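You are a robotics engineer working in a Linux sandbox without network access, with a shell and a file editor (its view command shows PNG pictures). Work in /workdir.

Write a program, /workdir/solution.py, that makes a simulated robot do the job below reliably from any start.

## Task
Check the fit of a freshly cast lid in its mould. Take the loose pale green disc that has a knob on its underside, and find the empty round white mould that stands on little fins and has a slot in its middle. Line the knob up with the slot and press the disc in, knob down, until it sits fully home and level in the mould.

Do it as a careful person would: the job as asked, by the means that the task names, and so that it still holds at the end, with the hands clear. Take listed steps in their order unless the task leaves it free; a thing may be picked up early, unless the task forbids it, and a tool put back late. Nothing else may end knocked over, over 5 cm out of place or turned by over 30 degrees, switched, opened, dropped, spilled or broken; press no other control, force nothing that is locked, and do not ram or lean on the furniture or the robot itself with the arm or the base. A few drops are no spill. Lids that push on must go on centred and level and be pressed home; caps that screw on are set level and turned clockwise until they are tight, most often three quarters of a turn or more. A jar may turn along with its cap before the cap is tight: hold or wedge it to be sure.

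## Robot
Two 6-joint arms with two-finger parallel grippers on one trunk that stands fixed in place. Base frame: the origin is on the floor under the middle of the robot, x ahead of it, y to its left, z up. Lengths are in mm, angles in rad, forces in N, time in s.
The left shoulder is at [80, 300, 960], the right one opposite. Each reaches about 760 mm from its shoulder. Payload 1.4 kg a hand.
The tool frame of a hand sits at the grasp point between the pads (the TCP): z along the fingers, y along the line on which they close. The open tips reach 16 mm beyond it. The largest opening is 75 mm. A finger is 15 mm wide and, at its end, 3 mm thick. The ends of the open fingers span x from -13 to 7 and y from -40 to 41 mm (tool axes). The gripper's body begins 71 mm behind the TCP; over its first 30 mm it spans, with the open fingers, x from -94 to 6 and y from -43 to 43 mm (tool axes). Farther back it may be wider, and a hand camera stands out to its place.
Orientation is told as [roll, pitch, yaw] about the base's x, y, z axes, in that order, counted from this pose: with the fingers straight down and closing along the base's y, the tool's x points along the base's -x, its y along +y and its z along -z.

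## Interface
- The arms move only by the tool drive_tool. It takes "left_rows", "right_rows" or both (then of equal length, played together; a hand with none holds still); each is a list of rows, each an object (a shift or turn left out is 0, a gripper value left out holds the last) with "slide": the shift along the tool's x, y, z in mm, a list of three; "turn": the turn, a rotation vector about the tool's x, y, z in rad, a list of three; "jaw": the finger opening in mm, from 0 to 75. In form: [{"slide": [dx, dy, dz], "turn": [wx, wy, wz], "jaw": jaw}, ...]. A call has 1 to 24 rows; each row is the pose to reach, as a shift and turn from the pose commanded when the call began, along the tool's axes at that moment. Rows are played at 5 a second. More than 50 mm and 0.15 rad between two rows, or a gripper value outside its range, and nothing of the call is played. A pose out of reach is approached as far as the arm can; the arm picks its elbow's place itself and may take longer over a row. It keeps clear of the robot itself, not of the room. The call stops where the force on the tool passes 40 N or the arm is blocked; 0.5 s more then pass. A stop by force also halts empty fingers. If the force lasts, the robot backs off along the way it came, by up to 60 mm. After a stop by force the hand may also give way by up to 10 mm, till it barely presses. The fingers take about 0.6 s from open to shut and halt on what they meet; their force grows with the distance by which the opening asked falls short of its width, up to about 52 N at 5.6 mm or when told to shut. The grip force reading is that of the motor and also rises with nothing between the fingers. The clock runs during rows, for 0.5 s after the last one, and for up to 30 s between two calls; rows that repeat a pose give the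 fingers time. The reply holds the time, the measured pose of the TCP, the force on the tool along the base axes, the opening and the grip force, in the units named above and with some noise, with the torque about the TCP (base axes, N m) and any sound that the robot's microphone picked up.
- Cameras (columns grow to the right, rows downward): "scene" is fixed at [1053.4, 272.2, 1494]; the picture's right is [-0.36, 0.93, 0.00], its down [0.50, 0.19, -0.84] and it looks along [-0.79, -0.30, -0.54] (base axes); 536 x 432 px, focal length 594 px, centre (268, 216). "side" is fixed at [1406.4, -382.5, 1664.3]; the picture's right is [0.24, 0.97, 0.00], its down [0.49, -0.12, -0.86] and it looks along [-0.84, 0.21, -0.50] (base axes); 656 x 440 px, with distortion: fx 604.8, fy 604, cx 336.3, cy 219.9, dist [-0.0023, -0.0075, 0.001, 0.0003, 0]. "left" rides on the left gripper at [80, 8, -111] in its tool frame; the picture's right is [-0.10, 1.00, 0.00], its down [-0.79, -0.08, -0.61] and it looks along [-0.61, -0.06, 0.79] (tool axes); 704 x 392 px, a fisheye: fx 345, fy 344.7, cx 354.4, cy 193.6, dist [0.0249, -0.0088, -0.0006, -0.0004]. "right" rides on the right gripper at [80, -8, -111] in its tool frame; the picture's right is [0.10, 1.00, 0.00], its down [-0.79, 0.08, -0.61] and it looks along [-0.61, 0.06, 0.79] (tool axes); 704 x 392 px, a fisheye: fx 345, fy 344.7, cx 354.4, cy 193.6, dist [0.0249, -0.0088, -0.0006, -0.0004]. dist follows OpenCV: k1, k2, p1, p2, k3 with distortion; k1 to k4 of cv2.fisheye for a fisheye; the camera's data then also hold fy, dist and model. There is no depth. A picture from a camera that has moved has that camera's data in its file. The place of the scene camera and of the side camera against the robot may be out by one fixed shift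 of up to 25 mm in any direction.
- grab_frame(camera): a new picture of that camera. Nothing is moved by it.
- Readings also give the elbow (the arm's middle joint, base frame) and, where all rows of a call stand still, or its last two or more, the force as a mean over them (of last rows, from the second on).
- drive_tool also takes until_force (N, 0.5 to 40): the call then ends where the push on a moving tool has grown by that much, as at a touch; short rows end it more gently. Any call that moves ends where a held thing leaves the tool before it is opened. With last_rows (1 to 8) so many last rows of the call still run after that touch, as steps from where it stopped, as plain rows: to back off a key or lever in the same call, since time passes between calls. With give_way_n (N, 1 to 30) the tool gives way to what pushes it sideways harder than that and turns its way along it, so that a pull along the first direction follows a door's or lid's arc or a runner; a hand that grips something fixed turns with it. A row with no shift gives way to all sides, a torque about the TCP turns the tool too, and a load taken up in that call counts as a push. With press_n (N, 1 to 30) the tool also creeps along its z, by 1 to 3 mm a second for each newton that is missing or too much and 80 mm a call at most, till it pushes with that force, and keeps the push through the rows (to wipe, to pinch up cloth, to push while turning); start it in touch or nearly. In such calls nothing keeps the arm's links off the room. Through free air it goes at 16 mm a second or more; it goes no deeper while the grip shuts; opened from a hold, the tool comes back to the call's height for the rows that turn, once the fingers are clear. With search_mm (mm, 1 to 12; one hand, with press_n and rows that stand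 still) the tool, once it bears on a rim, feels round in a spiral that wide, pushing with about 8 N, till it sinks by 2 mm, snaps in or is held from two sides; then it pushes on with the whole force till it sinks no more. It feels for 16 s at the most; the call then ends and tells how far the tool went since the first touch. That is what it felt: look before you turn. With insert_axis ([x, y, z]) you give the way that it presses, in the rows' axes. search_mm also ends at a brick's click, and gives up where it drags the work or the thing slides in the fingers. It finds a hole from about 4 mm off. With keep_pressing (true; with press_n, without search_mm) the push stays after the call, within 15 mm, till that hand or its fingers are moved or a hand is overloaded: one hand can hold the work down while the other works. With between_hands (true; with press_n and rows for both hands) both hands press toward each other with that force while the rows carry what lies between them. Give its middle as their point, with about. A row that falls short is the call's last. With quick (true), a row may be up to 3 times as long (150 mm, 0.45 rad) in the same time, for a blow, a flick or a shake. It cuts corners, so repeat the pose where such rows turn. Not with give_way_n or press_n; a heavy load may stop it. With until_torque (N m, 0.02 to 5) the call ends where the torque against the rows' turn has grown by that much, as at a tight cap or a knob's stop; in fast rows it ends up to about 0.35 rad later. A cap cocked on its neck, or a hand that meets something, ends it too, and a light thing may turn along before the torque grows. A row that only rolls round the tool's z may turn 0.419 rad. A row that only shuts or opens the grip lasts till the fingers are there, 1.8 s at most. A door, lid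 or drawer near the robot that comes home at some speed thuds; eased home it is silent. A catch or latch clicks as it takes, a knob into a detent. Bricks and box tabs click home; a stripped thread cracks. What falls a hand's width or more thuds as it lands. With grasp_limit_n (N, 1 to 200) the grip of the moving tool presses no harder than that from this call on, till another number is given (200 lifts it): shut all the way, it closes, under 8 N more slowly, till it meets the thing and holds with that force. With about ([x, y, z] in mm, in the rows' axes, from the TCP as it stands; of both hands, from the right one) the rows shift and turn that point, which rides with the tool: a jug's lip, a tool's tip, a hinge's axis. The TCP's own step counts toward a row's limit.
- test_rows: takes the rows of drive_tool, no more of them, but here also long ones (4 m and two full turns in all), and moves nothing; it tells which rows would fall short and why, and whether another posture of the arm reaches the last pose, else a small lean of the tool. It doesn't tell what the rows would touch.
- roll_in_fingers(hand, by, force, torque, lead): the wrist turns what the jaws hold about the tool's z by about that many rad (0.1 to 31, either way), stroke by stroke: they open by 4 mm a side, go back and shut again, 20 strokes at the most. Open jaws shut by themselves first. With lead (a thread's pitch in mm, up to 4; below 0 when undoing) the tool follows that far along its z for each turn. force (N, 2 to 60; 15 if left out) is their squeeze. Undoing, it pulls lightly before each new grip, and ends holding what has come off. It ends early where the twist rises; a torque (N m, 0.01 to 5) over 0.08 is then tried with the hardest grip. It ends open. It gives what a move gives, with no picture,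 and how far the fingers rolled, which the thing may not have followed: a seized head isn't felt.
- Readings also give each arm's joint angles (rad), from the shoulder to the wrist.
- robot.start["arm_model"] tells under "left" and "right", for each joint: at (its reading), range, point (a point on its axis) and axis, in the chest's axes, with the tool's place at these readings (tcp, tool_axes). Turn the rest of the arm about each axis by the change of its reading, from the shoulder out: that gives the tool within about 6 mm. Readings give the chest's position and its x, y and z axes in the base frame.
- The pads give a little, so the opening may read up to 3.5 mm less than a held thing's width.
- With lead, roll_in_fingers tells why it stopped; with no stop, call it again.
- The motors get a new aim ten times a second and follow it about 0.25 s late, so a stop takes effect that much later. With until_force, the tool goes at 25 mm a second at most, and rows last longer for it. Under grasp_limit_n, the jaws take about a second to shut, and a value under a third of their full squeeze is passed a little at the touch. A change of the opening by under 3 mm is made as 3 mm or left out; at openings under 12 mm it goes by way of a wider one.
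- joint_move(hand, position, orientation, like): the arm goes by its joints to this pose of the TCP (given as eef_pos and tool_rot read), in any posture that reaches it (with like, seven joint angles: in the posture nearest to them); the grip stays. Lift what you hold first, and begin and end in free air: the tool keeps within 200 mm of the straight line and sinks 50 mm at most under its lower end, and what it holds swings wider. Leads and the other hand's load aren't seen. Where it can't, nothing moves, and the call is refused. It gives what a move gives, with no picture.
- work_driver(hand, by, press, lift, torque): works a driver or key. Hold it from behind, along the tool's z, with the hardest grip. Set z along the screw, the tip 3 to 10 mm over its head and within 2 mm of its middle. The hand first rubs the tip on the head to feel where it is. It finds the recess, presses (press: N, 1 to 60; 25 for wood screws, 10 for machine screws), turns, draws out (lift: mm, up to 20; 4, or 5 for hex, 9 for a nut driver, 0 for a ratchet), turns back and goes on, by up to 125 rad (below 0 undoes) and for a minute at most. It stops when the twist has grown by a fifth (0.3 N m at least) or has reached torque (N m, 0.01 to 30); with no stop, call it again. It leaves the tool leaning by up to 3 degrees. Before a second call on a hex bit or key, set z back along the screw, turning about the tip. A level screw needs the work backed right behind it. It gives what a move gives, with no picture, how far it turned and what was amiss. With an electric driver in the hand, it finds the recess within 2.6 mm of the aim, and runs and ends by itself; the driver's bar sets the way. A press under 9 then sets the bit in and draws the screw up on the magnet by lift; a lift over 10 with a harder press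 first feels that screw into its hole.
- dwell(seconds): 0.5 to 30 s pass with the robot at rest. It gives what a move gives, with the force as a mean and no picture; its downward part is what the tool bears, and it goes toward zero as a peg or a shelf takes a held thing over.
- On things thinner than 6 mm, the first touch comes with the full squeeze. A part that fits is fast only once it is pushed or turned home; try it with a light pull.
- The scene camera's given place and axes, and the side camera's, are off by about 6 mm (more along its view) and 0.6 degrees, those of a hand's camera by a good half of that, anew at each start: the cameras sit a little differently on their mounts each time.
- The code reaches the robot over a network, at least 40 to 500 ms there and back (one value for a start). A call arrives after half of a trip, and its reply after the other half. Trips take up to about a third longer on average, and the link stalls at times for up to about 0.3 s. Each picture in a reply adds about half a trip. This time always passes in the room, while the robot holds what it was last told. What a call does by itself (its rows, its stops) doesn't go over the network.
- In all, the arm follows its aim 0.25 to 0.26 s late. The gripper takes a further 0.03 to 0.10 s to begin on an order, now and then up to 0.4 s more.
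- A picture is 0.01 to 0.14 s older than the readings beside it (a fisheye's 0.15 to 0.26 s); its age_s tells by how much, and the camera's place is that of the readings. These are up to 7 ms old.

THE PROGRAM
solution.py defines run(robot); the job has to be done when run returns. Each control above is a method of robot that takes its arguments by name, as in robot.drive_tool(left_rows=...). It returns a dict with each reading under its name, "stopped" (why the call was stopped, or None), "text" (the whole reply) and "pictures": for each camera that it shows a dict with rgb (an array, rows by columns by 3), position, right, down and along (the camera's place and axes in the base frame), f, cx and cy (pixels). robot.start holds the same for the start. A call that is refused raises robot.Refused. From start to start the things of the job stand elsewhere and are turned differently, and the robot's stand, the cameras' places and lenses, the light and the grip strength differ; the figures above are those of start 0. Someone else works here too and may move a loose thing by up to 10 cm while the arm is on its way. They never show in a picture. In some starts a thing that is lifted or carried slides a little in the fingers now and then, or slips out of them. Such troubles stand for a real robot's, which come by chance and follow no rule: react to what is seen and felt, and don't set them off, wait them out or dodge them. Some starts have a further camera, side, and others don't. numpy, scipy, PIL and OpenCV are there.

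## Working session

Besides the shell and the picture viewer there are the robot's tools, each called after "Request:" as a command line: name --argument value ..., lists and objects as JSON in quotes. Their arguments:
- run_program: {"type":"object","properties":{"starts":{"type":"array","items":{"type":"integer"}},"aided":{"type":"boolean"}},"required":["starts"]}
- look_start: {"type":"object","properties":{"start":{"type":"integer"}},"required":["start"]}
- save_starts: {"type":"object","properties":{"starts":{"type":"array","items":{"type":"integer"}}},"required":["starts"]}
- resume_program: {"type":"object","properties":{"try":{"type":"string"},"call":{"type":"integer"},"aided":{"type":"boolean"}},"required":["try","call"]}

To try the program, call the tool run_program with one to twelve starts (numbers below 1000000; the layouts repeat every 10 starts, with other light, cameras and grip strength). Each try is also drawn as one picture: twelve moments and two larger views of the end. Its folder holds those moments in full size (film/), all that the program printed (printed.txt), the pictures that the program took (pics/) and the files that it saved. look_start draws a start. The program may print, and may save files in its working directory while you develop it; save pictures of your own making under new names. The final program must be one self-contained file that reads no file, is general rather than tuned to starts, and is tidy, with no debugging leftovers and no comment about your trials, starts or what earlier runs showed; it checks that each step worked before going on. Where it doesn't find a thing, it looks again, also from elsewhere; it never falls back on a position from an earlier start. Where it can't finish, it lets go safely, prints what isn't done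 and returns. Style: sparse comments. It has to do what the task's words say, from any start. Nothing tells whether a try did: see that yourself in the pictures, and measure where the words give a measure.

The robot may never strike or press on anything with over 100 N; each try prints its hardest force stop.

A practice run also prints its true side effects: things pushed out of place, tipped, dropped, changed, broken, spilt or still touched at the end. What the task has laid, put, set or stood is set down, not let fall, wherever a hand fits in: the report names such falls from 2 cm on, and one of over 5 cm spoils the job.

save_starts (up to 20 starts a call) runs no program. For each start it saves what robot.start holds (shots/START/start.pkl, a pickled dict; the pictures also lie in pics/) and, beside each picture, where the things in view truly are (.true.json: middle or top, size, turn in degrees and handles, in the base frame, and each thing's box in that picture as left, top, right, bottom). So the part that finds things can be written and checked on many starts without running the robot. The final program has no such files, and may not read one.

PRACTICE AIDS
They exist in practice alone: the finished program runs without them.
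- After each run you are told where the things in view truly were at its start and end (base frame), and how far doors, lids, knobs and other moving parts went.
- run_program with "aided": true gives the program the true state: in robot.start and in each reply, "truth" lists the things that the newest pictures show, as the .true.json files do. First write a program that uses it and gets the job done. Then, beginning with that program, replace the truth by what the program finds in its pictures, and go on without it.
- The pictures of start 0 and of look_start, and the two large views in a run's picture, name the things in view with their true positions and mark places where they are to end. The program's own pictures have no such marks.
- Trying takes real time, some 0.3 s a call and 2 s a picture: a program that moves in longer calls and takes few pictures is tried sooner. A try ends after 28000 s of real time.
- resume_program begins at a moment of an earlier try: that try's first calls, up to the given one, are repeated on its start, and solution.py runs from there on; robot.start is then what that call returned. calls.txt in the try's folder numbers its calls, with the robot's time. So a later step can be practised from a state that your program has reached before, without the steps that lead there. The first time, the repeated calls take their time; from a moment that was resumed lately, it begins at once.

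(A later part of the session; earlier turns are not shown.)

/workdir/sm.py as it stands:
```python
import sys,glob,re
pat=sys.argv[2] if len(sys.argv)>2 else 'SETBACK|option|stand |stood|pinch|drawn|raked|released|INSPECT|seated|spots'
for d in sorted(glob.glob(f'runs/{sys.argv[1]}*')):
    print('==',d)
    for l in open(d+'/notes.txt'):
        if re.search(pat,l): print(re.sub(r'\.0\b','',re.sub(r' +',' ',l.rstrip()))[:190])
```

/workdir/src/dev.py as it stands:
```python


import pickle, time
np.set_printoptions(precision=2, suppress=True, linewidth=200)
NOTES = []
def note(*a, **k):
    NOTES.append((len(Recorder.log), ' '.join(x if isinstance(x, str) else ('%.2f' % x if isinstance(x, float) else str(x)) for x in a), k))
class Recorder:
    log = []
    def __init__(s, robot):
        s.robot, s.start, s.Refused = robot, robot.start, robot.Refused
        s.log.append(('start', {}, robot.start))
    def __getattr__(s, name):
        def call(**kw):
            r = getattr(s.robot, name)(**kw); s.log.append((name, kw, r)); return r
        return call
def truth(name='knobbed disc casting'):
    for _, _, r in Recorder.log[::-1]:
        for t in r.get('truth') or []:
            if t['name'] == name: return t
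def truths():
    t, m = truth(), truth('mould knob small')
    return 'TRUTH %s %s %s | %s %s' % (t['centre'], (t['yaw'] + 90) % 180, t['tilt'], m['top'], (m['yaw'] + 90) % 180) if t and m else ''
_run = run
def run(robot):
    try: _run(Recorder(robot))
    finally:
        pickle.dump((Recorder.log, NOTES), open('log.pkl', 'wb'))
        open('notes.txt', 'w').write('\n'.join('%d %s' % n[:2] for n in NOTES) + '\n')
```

```bash
cd /workdir; python sm.py 011_start9; python sm.py 011_start3;  python sm.py 011_start6; python sm.py 011_start5 | head -24
```

```text
== runs/011_start9
22 pinch 6.10 [-4.69 0.99 -0.35 -0. -0.02 -0. ] TRUTH [553, -107, 913] 167 0 | [722, 61, 930] 160
36 pinch 5.30 [-4.56 -1. 1.52 0. -0.02 -0. ] TRUTH [553, -107, 913] 167 0 | [705, 68, 930] 13
50 pinch 10.30 [-2.26 0.1 0.58 -0. -0.01 -0. ] TRUTH [553, -107, 913] 167 0 | [693, 72, 931] 32
51 drawn TRUTH [553, -107, 913] 167 0 | [655, 86, 931] 31
81 spots [-330, -300, -270, -240, -210, -180, -150, -120, -90, 210, 240, 270, 300, 330, -119] 552.79
81 option left 51.93 here 15.00 direct 12.93 stand 23.21 [135. 54.]
81 option right 35.21 here 15.00 direct -100.91 stand 23.21 [160. 42.]
91 option left 52.73 here 15.00 direct 10.73 stand 24.50 [140. 54.]
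91 option right 33.50 here 15.00 direct -100.76 stand 24.50 [160. 42.]
120 released TRUTH [656, 86, 922] 33 0 | [655, 87, 930] 32
122 seated 0.56 0.66 [-0.34 -0.26 0.22] 0.70 48.77
122 INSPECT TRUTH [656, 86, 922] 33 0 | [655, 87, 930] 32
130 seated 0.53 0.66 [-0.33 -0.26 0.34] 0.42 74.80
130 INSPECT TRUTH [656, 86, 922] 33 0 | [655, 87, 930] 32
== runs/011_start3
22 pinch 11.80 [-1.07 0.11 1.3 -0. -0.01 0. ] TRUTH [561, -104, 913] 56 0 | [671, 44, 930] 104
23 drawn TRUTH [561, -104, 913] 56 0 | [634, 61, 930] 106
41 spots [-210, -180, -150, -120, -90, -60, -30, 0, 120, 150, 180, 210, 240, 270, 300, 330, -111] 559.31
41 option left 51.75 here 15.00 direct 12.75 stand 23.20 [245. 54.]
41 option right 35.20 here 15.00 direct -164.19 stand 23.20 [ 0. 42.]
51 option left 54.55 here 15.00 direct 12.55 stand 24.50 [250. 54.]
51 option right 33.50 here 15.00 direct -164.65 stand 24.50 [ 0. 42.]
76 released TRUTH [634, 61, 922] 103 0 | [634, 61, 930] 106
78 seated 0.68 0.67 [-0.45 0.37 0.29] 0.55 -16.03
78 INSPECT TRUTH [634, 61, 922] 103 0 | [634, 61, 930] 106
90 INSPECT TRUTH [634, 61, 922] 103 0 | [634, 61, 930] 106
103 INSPECT TRUTH [634, 61, 922] 103 0 | [634, 61, 930] 106
112 seated 0.67 0.67 [-0.38 0.31 0.38] 0.44 12.54
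112 INSPECT TRUTH [634, 61, 922] 103 0 | [634, 61, 930] 106
== runs/011_start6
22 spots [-330, -300, -270, -240, -210, -180, -150, -120, -90, -60, -30, 240, 270, 300, 330, -107] 492.72
22 option left 51.22 here 15.00 direct 12.22 stand 24.50 [265. 50.]
22 option right 36.50 here 15.00 direct -295.91 stand 24.50 [ 0. 42.]
32 option left 54.12 here 15.00 direct 12.12 stand 24.50 [345. 50.]
32 option right 33.50 here 15.00 direct -295.61 stand 24.50 [ 0. 42.]
61 released TRUTH [597, 243, 922] 139 0 | [598, 243, 930] 138
64 seated 0.37 0.66 [-0.03 0.04 0.22] 0.28 0.59
66 seated 0.40 0.69 [-0.46 0.3 0.5 ] 0.62 36.58
69 seated 0.46 0.67 [-0.03 0.14 0.12] 0.34 56.39
69 INSPECT TRUTH [597, 243, 922] 139 0 | [598, 243, 930] 138
71 seated 0.41 0.68 [-0.05 0.08 0.19] 0.25 12.72
77 seated 0.42 0.66 [-0.02 0.02 0.22] 0.02 -22.90
77 INSPECT TRUTH [597, 243, 922] 139 0 | [598, 243, 930] 138
== runs/011_start5
21 spots [-330, -300, -270, 240, 270, 300, 330, -290] 557.71
21 option left -100000.00 here -260.40 direct -120.82 stand -10000.00 [ 0. -6.]
21 option right 6.86 here 15.00 direct -168.23 stand -5.14 [220. 42.]
31 stand -2.41 [ 557.71 -290.37 925.77] 80.00
39 stood TRUTH [557, -280, 913] 81 0 | [582, 148, 930] 68
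47 option left -100000.00 here -259.64 direct -120.06 stand -10000.00 [ 0. -6.]
47 option right 8.79 here 15.00 direct -165.22 stand -3.21 [220. 42.]
61 stand -0.23 [ 557.71 -290.37 925.34] 140.00
70 stood TRUTH [556, -280, 913] 140 0 | [582, 148, 930] 68
77 option left -100000.00 here -357.06 direct -119.59 stand -10000.00 [ 0. -6.]
77 option right 9.47 here 15.00 direct -75.77 stand -2.53 [160. 42.]
87 stand 0.25 [ 557.71 -290.37 925.65] 140.00
95 stood TRUTH [557, -279, 913] 141 0 | [582, 148, 930] 68
103 option left -100000.00 here -356.07 direct -120.04 stand -10000.00 [ 0. -6.]
103 option right 9.48 here 15.00 direct -75.87 stand -2.52 [160. 42.]
113 stand 0.25 [ 557.71 -290.37 925.56] 140.00
121 stood TRUTH [557, -277, 913] 141 0 | [582, 148, 930] 68
129 option left -100000.00 here -354.92 direct -119.90 stand -10000.00 [ 0. -6.]
129 option right 9.61 here 15.00 direct -75.80 stand -2.39 [160. 42.]
139 stand 0.53 [ 557.71 -290.37 925.35] 140.00
147 stood TRUTH [556, -279, 913] 141 0 | [582, 148, 930] 68
155 option left -100000.00 here -354.33 direct -119.70 stand -10000.00 [ 0. -6.]
155 option right 9.82 here 15.00 direct -75.53 stand -2.18 [160. 42.]
```

```bash
cd /workdir && ls && wc -l src/* && cat mk.sh && cat src/a_geom.py src/b_vision.py
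```

```text
base.py
crops.py
e1.py
e2.py
e3.py
e3fits.pkl
ed.py
feas.py
kin.py
lib0.py
mfits.pkl
mk.sh
ov.py
pics
runs
shape.py
sheet.py
shots
sm.py
solution.py
src
src_old
start0
t1.py
t10.py
t11.py
t12.py
t13.py
t2.py
t20.py
t21.py
t22.py
t23.py
t24.py
t25.py
t3.py
t4.py
t5.py
t6.py
t7.py
t8.py
t9.py
v
vis.py
  116 src/a_geom.py
  268 src/b_vision.py
  192 src/c_world.py
  214 src/d_sight.py
   29 src/dev.py
  488 src/e_job.py
   17 src/x1.py
   89 src/x2.py
   71 src/x3.py
 1484 total
cat src/a_geom.py src/b_vision.py src/c_world.py src/d_sight.py src/$1 src/dev.py > solution.py
"""Seat the knobbed disc in its slotted mould. Lengths in mm, angles in rad, poses are 4 x 4 matrices."""
import math

import cv2
import numpy as np
from numpy.linalg import inv, norm

# The disc: origin in its top face, x along the knob, which is half an ellipse.
DISC_R, DISC_T, KNOB_LONG, KNOB_DEEP, KNOB_THICK = 35.25, 4.5, 14.65, 21.75, 2.44
TIPPED = math.atan2(KNOB_DEEP, DISC_R - 2.7)
# The mould: origin in the plane of its rim, x along the slot.
MOULD_R, MOULD_H, PLATE_T, BEVEL, RECESS_R, RECESS_D = 48.0, 34.9, 9.35, 1.9, 35.4, 4.75
SLOT_LONG, SLOT_WIDE, FIN_R, FIN_THICK = 15.6, 3.15, 47.0, 2.4
# The robot.
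UPPER_ARM, FOREARM, WRIST_LINK, FOREARM_BEND, MAX_STRETCH = 264.0, 252.2, 74.0, math.atan2(60, 245), 509.0
WRIST_TO_TCP = np.array([44, 0, 166.3])
JOINT_RANGE = np.array([[-2.5, -1.535, 0.04, -1.535, -1.535, -2.059], [2.5, 2.059, 3.05, 1.535, 1.535, 2.059]])
FINGER = np.array([[-35.7, 1.2, -20], [-6.0, -0.2, 13.2], [5.5, 0.2, 15.7], [6.75, 2.6, 15.5], [6.85, 7.55, -12.4],
                   [6.9, 21.15, -45]])
FINGERTIP = np.array([6.3, 0, 15.6])
OPEN = 75.0
BENCH_GUESS = 900.0

X, Y, Z = np.eye(3)
SHOULDER = np.eye(6)[1]
DOWN = np.diag([-1.0, 1, -1])
deg = math.radians


def rot(w):
    return cv2.Rodrigues(np.asarray(w, float))[0]


def pose(p=(0, 0, 0), R=np.eye(3)):
    T = np.eye(4)
    T[:3, :3], T[:3, 3] = R, p
    return T


def turn(w):
    return pose(R=rot(w))


def raised(T, height):
    return pose(Z * height) @ T


def backed(T, distance):
    return T @ pose(-Z * distance)


def twist(x):
    return pose(x[:3], rot(x[3:]))


def diff(A, B):
    """The twist that takes A to B, in A's axes."""
    D = inv(A) @ B
    return np.concatenate([D[:3, 3], cv2.Rodrigues(D[:3, :3])[0].ravel()])


def apply(T, P):
    return P @ T[:3, :3].T + T[:3, 3]


def unit(v):
    return v / np.maximum(norm(v, axis=-1, keepdims=True), 1e-9)


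def heading(a):
    return np.array([math.cos(a), math.sin(a), 0])


def leaning(azimuth, tilt):
    """The tool's axes with the fingers leaning out by tilt towards azimuth."""
    return rot(Z * azimuth) @ rot(-Y * tilt) @ DOWN


def slope(T):
    return math.acos(np.clip(T[2, 2], -1, 1))


def low_side(T):
    return math.atan2(T[1, 2], T[0, 2])


def forward(q, base):
    swing, pitch = rot(Z * q[0]), q[1] + q[2] + q[3] - math.pi
    angles, links = np.array([q[1], q[1] + q[2] - FOREARM_BEND, pitch]), [UPPER_ARM, FOREARM, -WRIST_LINK]
    R = swing @ rot(Y * pitch) @ rot(X * q[4]) @ rot(Z * q[5]) @ DOWN
    return pose(base + swing @ [20 + np.sin(angles) @ links, 0, np.cos(angles) @ links] + R @ WRIST_TO_TCP, R)


def inverse(T, base):
    """Joint angles for tool poses, and by how much each pose lies beyond the stretched arm."""
    x, y, z = np.moveaxis(T[..., :3, 3] - T[..., :3, :3] @ WRIST_TO_TCP - base, -1, 0)
    swing, M = np.arctan2(y, x), T[..., :3, :3] @ DOWN
    c, s = np.cos(swing)[..., None], np.sin(swing)[..., None]
    out, side = c * M[..., 0, :] + s * M[..., 1, :], c * M[..., 1, :] - s * M[..., 0, :]
    pitch = np.arctan2(out[..., 2], M[..., 2, 2])
    r, z = np.hypot(x, y) - 20 + WRIST_LINK * np.sin(pitch), z + WRIST_LINK * np.cos(pitch)
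    far = np.hypot(r, z)
    d = np.clip(far, 20, UPPER_ARM + FOREARM - 0.01)
    shoulder = np.arctan2(r, z) - np.arccos((UPPER_ARM ** 2 + d * d - FOREARM ** 2) / (2 * UPPER_ARM * d))
    elbow = FOREARM_BEND + np.arccos((d * d - UPPER_ARM ** 2 - FOREARM ** 2) / (2 * UPPER_ARM * FOREARM))
    wrist = [pitch - shoulder - elbow + math.pi, np.arcsin(np.clip(-side[..., 2], -1, 1)), np.arctan2(side[..., 0], side[..., 1])]
    return np.stack([swing, shoulder, elbow] + wrist, -1), np.maximum(0.0, far - d)


def joint_room(q):
    """How far the arm is from its limits, roughly in mm."""
    bend = np.maximum(0, q[..., 2] - FOREARM_BEND)
    stretch = np.sqrt(UPPER_ARM ** 2 + FOREARM ** 2 + 2 * UPPER_ARM * FOREARM * np.cos(bend))
    return np.minimum(MAX_STRETCH - stretch, 150 * np.minimum(q - JOINT_RANGE[0], JOINT_RANGE[1] - q).min(-1))


# An outline model maps the eye's place to rows of point (3), tangent (3), weight and polarity.

def edge(P, T, weight=1.0, polarity=0):
    return np.column_stack([P, T, np.broadcast_to(weight, len(P)), np.full(len(P), polarity)])


def segment(a, b, n):
    a, b = np.array(a, float), np.array(b, float)
    return a + np.outer((np.arange(n) + 0.5) / n, b - a), np.tile((b - a) / n, (n, 1))


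def crossing(P, eye, z):
    """Radius at which the line of sight to P crosses the level z; nan if it doesn't."""
    s = (z - P[:, 2]) / (eye[2] - P[:, 2] + 1e-9)
    return np.where((s > 0) & (s < 1), norm((P + s[:, None] * (eye - P))[:, :2], axis=1), np.nan)


RING = np.array([heading(a) for a in (np.arange(120) + 0.5) * math.pi / 60])
ROUND = np.cross(Z, RING) * math.pi / 60
ARCH = np.array([[KNOB_LONG * math.cos(a), 0, -DISC_T - KNOB_DEEP * math.sin(a)] for a in np.linspace(0, math.pi, 41)])


def mould_model(eye):
    P = RING * RECESS_R
    far = ((P - eye) * RING).sum(1) > 0.15 * norm(eye)
    floor = P - Z * RECESS_D
    parts = [edge(P, ROUND * RECESS_R, far & (eye[2] > 8), 1),
             edge(floor, ROUND * RECESS_R, far & (crossing(floor, eye, 0) < RECESS_R - 0.3), -1)]
    corners = np.array([[1, 1, 1], [-1, 1, 1], [-1, -1, 1], [1, -1, 1], [1, 1, 1]]) * [SLOT_LONG, SLOT_WIDE, -RECESS_D]
    for i in range(4):
        P, T = segment(corners[i], corners[i + 1], 4 if i % 2 else 16)
        parts.append(edge(P, T, 1.5 * (crossing(P, eye, 0) < RECESS_R - 1), 1))
    r = MOULD_R - BEVEL
    for z, up in ((-BEVEL, 1), (BEVEL - PLATE_T, -1)):
        P = RING * r + Z * z
        a, b = ((eye - P) * RING).sum(1), (eye[2] - z) * up
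        graze = np.arctan2(b, a) - np.sign(b) * np.arccos(np.clip(BEVEL / np.hypot(a, b), 0, 1))
        P = P + BEVEL * (RING * np.cos(graze)[:, None] + np.outer(np.sin(graze) * up, Z))
        parts.append(edge(P, ROUND * r, 0.7 * ((graze > 0) & (graze < math.pi / 2))))
    parts.append(flanks(eye, MOULD_R, -BEVEL, BEVEL - PLATE_T))
    for k in range(4):
        Q = rot(Z * k * math.pi / 2)
        e = eye @ Q
        for y in (FIN_THICK, -FIN_THICK):
            for upright, (P, T) in enumerate([segment((25, y, -MOULD_H), (FIN_R, y, -MOULD_H), 10),
                                              segment((FIN_R, y, 1 - MOULD_H), (FIN_R, y, -PLATE_T - 1), 12)]):
                facing = e[1] * np.sign(y) > FIN_THICK + 2 or (upright and e[0] > FIN_R)
                behind = (e[0] < 0) & (abs(y + P[:, 0] / (P[:, 0] - e[0] + 1e-9) * (e[1] - y)) < FIN_R + 2)
                behind |= crossing(P, e, 1.5 - PLATE_T) < MOULD_R + 1
                parts.append(edge(P @ Q.T, T @ Q.T, 0.7 * (facing & ~behind)))
    return np.vstack(parts)


def flanks(eye, r, top, bottom):
    a, b = math.atan2(eye[1], eye[0]), math.acos(min(1, r / (norm(eye[:2]) + 1e-9)))
    return np.vstack([edge(*segment(p + Z * top, p + Z * bottom, 4), 1.5) for p in (r * heading(a + b), r * heading(a - b))])


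def plate_model(eye):
    P = RING * DISC_R
    near = ((eye - P) * RING).sum(1) > 0
    return np.vstack([edge(P, ROUND * DISC_R, near | (eye[2] > 0)),
                      edge(P - Z * DISC_T, ROUND * DISC_R, near | (eye[2] < -DISC_T)),
                      flanks(eye, DISC_R, -0.6, 0.6 - DISC_T)])


def knob_model(eye):
    T, parts = np.diff(ARCH, axis=0), []
    for side in (1, -1):
        P = ARCH[1:] - T / 2 + Y * side * KNOB_THICK
        face, band = eye[1] * side > KNOB_THICK, ((eye - P) * np.cross(T, Y)).sum(1) > 0
        under_plate = crossing(P, eye, -DISC_T) < DISC_R + 1
        parts.append(edge(P, T, (face | band) * np.where(face & band, 0.6, 1) * ~under_plate))
    return np.vstack(parts)


def disc_model(eye):
    return np.vstack([plate_model(eye), knob_model(eye)])


def surround_model(eye):
    return edge(RING * MOULD_R - Z * BEVEL, ROUND * MOULD_R)


def finger_model(jaw):
    parts = []
    for side in (1, -1):
        V = (FINGER + Y * jaw / 2) * [1, side, 1]
        parts += [edge(*segment(*V[i:i + 2][::side], n), 1, -1) for i, n in enumerate((20, 6, 4, 14, 14))]
    return lambda eye: np.vstack(parts)


def in_mould(P):
    r, z = np.hypot(P[..., 0], P[..., 1]), P[..., 2]
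    return (r < MOULD_R + 0.5) & (z > -PLATE_T) & (z < 0.3) & ~((r < RECESS_R - 0.3) & (z > 0.3 - RECESS_D))


def in_disc(P):
    x, y, z = np.moveaxis(P, -1, 0)
    knob = (abs(y) < KNOB_THICK + 1.5) & (np.hypot(x / (KNOB_LONG + 1), (z + DISC_T) / (KNOB_DEEP + 1)) < 1)
    return (z < 1) & (knob | (np.hypot(x, y) < DISC_R + 1) & (z > -DISC_T - 1))


class Fit:
    """A model's pose in a camera's frame; score is the share of its visible outline that lies on edges."""

    def __init__(self, T, score=0.0, mass=0.0, seen=0.0, info=np.zeros((6, 6))):
        self.T, self.score, self.mass, self.seen, self.info = T, score, mass, seen, info


def stiffness(shift, angle):
    return np.diag(1 / np.concatenate([np.broadcast_to(shift, 3), np.broadcast_to(angle, 3)]) ** 2.0)


class View:
    PAD = 200

    def __init__(self, picture):
        self.rgb = np.asarray(picture["rgb"]).astype(np.float32)
        U, _, V = np.linalg.svd(np.column_stack([picture["right"], picture["down"], picture["along"]]))
        self.given = pose(picture["position"], U @ V)
        self.f = np.array([picture["f"], picture.get("fy", picture["f"])])
        self.centre = np.array([picture["cx"], picture["cy"]])
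        self.fisheye = picture.get("model") == "fisheye"
        dist = list(picture.get("dist", [0, 0]))
        self.lens = (dist if self.fisheye else dist[:2])[::-1] + [1]
        mix = np.array([[0.3, 0.5, 0.2], [-0.5, 1, -0.5], [0.4, 0, -0.4]], np.float32)
        self.tones = cv2.GaussianBlur(self.rgb @ mix.T, (0, 0), 0.7)
        self.gx, self.gy = cv2.Scharr(self.tones, -1, 1, 0) / 32, cv2.Scharr(self.tones, -1, 0, 1) / 32
        self.grain = 1 + 3 * float(np.median(abs(self.gx[..., 0])))
        red, green, blue = np.log(cv2.GaussianBlur(self.rgb, (0, 0), 1.2) + 4).transpose(2, 0, 1)
        green, bench = green - (red + blue) / 2, self.tones[..., 0] >= np.percentile(self.tones[..., 0], 75)
        self.green, self.light = green - np.median(green[bench]), self.tones[..., 0] / np.median(self.tones[bench, 0])
        self.free = np.zeros(self.rgb.shape[:2], np.uint8)
        self.free[3:-3, 3:-3] = 2
        self.mount, self.jaw, self.solids, self.maps = np.eye(4), 0.0, {}, None

    def project(self, P):
        r = np.maximum(np.hypot(P[..., 0], P[..., 1]), 1e-9)
        t = np.arctan2(r, P[..., 2]) if self.fisheye else r / np.maximum(P[..., 2], 1)
        return P[..., :2] * (t * np.polyval(self.lens, np.minimum(t, 2) ** 2) / r)[..., None] * self.f + self.centre

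    def ray(self, uv):
        x = (uv - self.centre) / self.f
        t = d = max(norm(x), 1e-9)
        for _ in range(4):
            t = d / np.polyval(self.lens, min(t, 2) ** 2)
        t = t if self.fisheye else math.atan(t)
        return np.append(x * math.sin(t) / d, math.cos(t))

    def mask_hand(self, mount, jaw):
        """In free, 0 is out of sight, 1 a finger and 2 open view."""
        self.mount, self.jaw = mount, jaw
        finger = np.vstack([[-45, 1, -58], FINGER, [7, 26, -58]]) + Y * jaw / 2
        body = np.array([[11, -72, -54], [11, 72, -54], [11, 72, -110], [11, -72, -110]])
        for V, value in ((finger, 1), (finger * [1, -1, 1], 1), (body, 0)):
            P = np.vstack([segment(a, b, 12)[0] for a, b in zip(V, np.roll(V, 1, 0))])
            shape = cv2.fillPoly(np.zeros_like(self.free), [np.int32(self.project(apply(inv(mount), P)))], 1)
            covered = cv2.dilate(shape, np.ones((9, 9))) > 0
            self.free[covered] = np.minimum(self.free[covered], value)

    def at(self, image, uv):
        i = np.round(uv).astype(int)
        return image[np.clip(i[..., 1], 0, image.shape[0] - 1), np.clip(i[..., 0], 0, image.shape[1] - 1)]

    def sample(self, image, P):
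        """The image's values at those of the points that are in open view."""
        uv = self.project(P)
        return self.at(image, uv)[self.visible(P, uv) & (P[:, 2] > 0)]

    def patches(self, mask, camera, level, smallest, largest):
        """Places, on the given level, of the patches in mask whose length lies within the bounds."""
        _, _, boxes, middles = cv2.connectedComponentsWithStats(np.uint8(mask & (self.free == 2)))
        for box, uv in zip(boxes[1:], middles[1:]):
            ray = camera[:3, :3] @ self.ray(uv)
            far = (level - camera[2, 3]) / min(ray[2], -1e-3)
            if box[4] > 4 and far > 60 and smallest < max(box[2:4]) * far / self.f[0] < largest:
                yield camera[:3, 3] + far * ray

    def outline(self, model, T):
        E = model(inv(T)[:3, 3])
        E = E[E[:, 6] > 0]
        P = apply(T, E[:, :3])
        uv = self.project(P)
        d = (self.project(P + 0.01 * E[:, 3:6] @ T[:3, :3].T) - uv) * 100
        return E[:, :3], uv, unit(d)[:, ::-1] * [-1, 1], E[:, 6] * np.minimum(1, norm(d, axis=1) / 2), E[:, 7]

    def visible(self, P, uv):
        between_fingers = abs(apply(self.mount, P)[:, 1]) < self.jaw / 2 + 2.5
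        ok = self.at(self.free, uv) + between_fingers >= 2
        for inside, T in self.solids.items():
            ok &= ~inside(apply(inv(T), P[:, None] - unit(P)[:, None] * np.arange(0, 105, 3)[:, None])).any(1)
        return ok

    def peaks(self, uv, normal, polarity, reach):
        """Offsets and strengths of the edges along each normal."""
        d = np.arange(-reach, reach + 0.01, 0.5)
        grid = (uv[:, None] + normal[:, None] * d[:, None]).astype(np.float32)
        gx, gy = (cv2.remap(g, grid[..., 0], grid[..., 1], cv2.INTER_CUBIC) for g in (self.gx, self.gy))
        nx, ny = normal.T[:, :, None, None]
        across, along = gx * nx + gy * ny, norm(gy * nx - gx * ny, axis=2)[:, 1:-1]
        g = np.where(polarity[:, None] != 0, np.maximum(0, across[..., 0] * polarity[:, None]), norm(across, axis=2))
        left, mid, right = g[:, :-2], g[:, 1:-1], g[:, 2:]
        peak = (mid > left) & (mid >= right)
        offset = d[1:-1] + peak * 0.25 * (left - right) / np.minimum(left - 2 * mid + right, -1e-6)
        q = np.maximum(mid - 1.5 * along, 0) ** 2
        return offset, peak * q / (q + self.grain ** 2)

    def refine(self, model, T, prior=stiffness(30, 0.2), widths=(3, 2, 1.3, 0.9, 0.6), guess=None):
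        guess = T if guess is None else guess
        for width in widths:
            P, uv, normal, weight, polarity = self.outline(model, T)
            ok = self.visible(apply(T, P), uv)
            if ok.sum() < 15:
                return Fit(T)
            seen = weight[ok].sum() / weight.sum()
            P, uv, normal, weight, polarity = P[ok], uv[ok], normal[ok], weight[ok], polarity[ok]
            J = np.column_stack([((self.project(apply(T @ twist(e * 1e-4), P)) - uv) * normal).sum(1) * 1e4 for e in np.eye(6)])
            offset, strength = self.peaks(uv, normal, polarity, math.ceil(2.5 * width) + 1)
            x, back = np.zeros(6), prior @ diff(T, guess)
            for _ in range(6):
                match = strength * np.exp(-0.5 * ((offset - (J @ x)[:, None]) / width) ** 2)
                total = match.sum(1)
                W = weight * total / (total + 0.25) / max(width, 1) ** 2
                info = J.T @ (J * W[:, None])
                x = np.linalg.solve(info + prior, J.T @ (W * (match * offset).sum(1) / (total + 1e-9)) + back)
            T = T @ twist(x)
        mass = float(weight @ match.max(1))
        return Fit(T, mass / weight.sum(), mass, seen, info)

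    def evidence(self, model, T, width=0.7):
        """Outline found on edges, less a charge for outline that is missing."""
        P, uv, normal, weight, polarity = self.outline(model, T)
        if not len(P):
            return 0.0
        offset, strength = self.peaks(uv, normal, polarity, 3)
        match = (strength * np.exp(-0.5 * (offset / width) ** 2)).max(1)
        return float((weight * self.visible(apply(T, P), uv)) @ (match - 0.25))

    def edge_maps(self):
        if self.maps is None:
            self.maps = []
            for c, s, _ in (heading(k * math.pi / 12) for k in range(12)):
                across, along, row = self.gx * c + self.gy * s, norm(self.gy * c - self.gx * s, axis=2), []
                for g in (norm(across, axis=2), across[..., 0], -across[..., 0]):
                    q = np.maximum(g - 2 * along, 0) ** 2
                    q = (q / (q + self.grain ** 2) * (self.free == 2)).astype(np.float32)
                    q = cv2.GaussianBlur(cv2.dilate(q, np.ones((3, 3))), (0, 0), 1.0)
                    row.append(np.pad((q - 0.6 * cv2.blur(q, (21, 21)))[::2, ::2], self.PAD))
                self.maps.append(row)
        return self.maps

    def slide(self, model, T, reach):
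        """Shift the outline over the picture, by up to reach pixels, to where it fits best."""
        _, uv, normal, weight, polarity = self.outline(model, T)
        maps, r = self.edge_maps(), int(min(reach / 2, self.PAD / 2))
        way = np.round(np.arctan2(normal[:, 1], normal[:, 0]) * 12 / math.pi).astype(int) % 24
        kind = (polarity * np.where(way >= 12, -1, 1)).astype(int)
        votes = np.zeros((2 * r + 1, 2 * r + 1), np.float32)
        for (u, v), k, j, w in zip((np.round(uv / 2).astype(int) + self.PAD).tolist(), way % 12, kind, np.float32(weight)):
            m = maps[k][j]
            if r <= u < m.shape[1] - r and r <= v < m.shape[0] - r:
                votes += w * m[v - r:v + r + 1, u - r:u + r + 1]
        v, u = np.unravel_index(votes.argmax(), votes.shape)
        middle = self.project(T[:3, 3])
        return votes.max() / weight.sum(), turn(np.cross(self.ray(middle), self.ray(middle + [2 * (u - r), 2 * (v - r)]))) @ T
```

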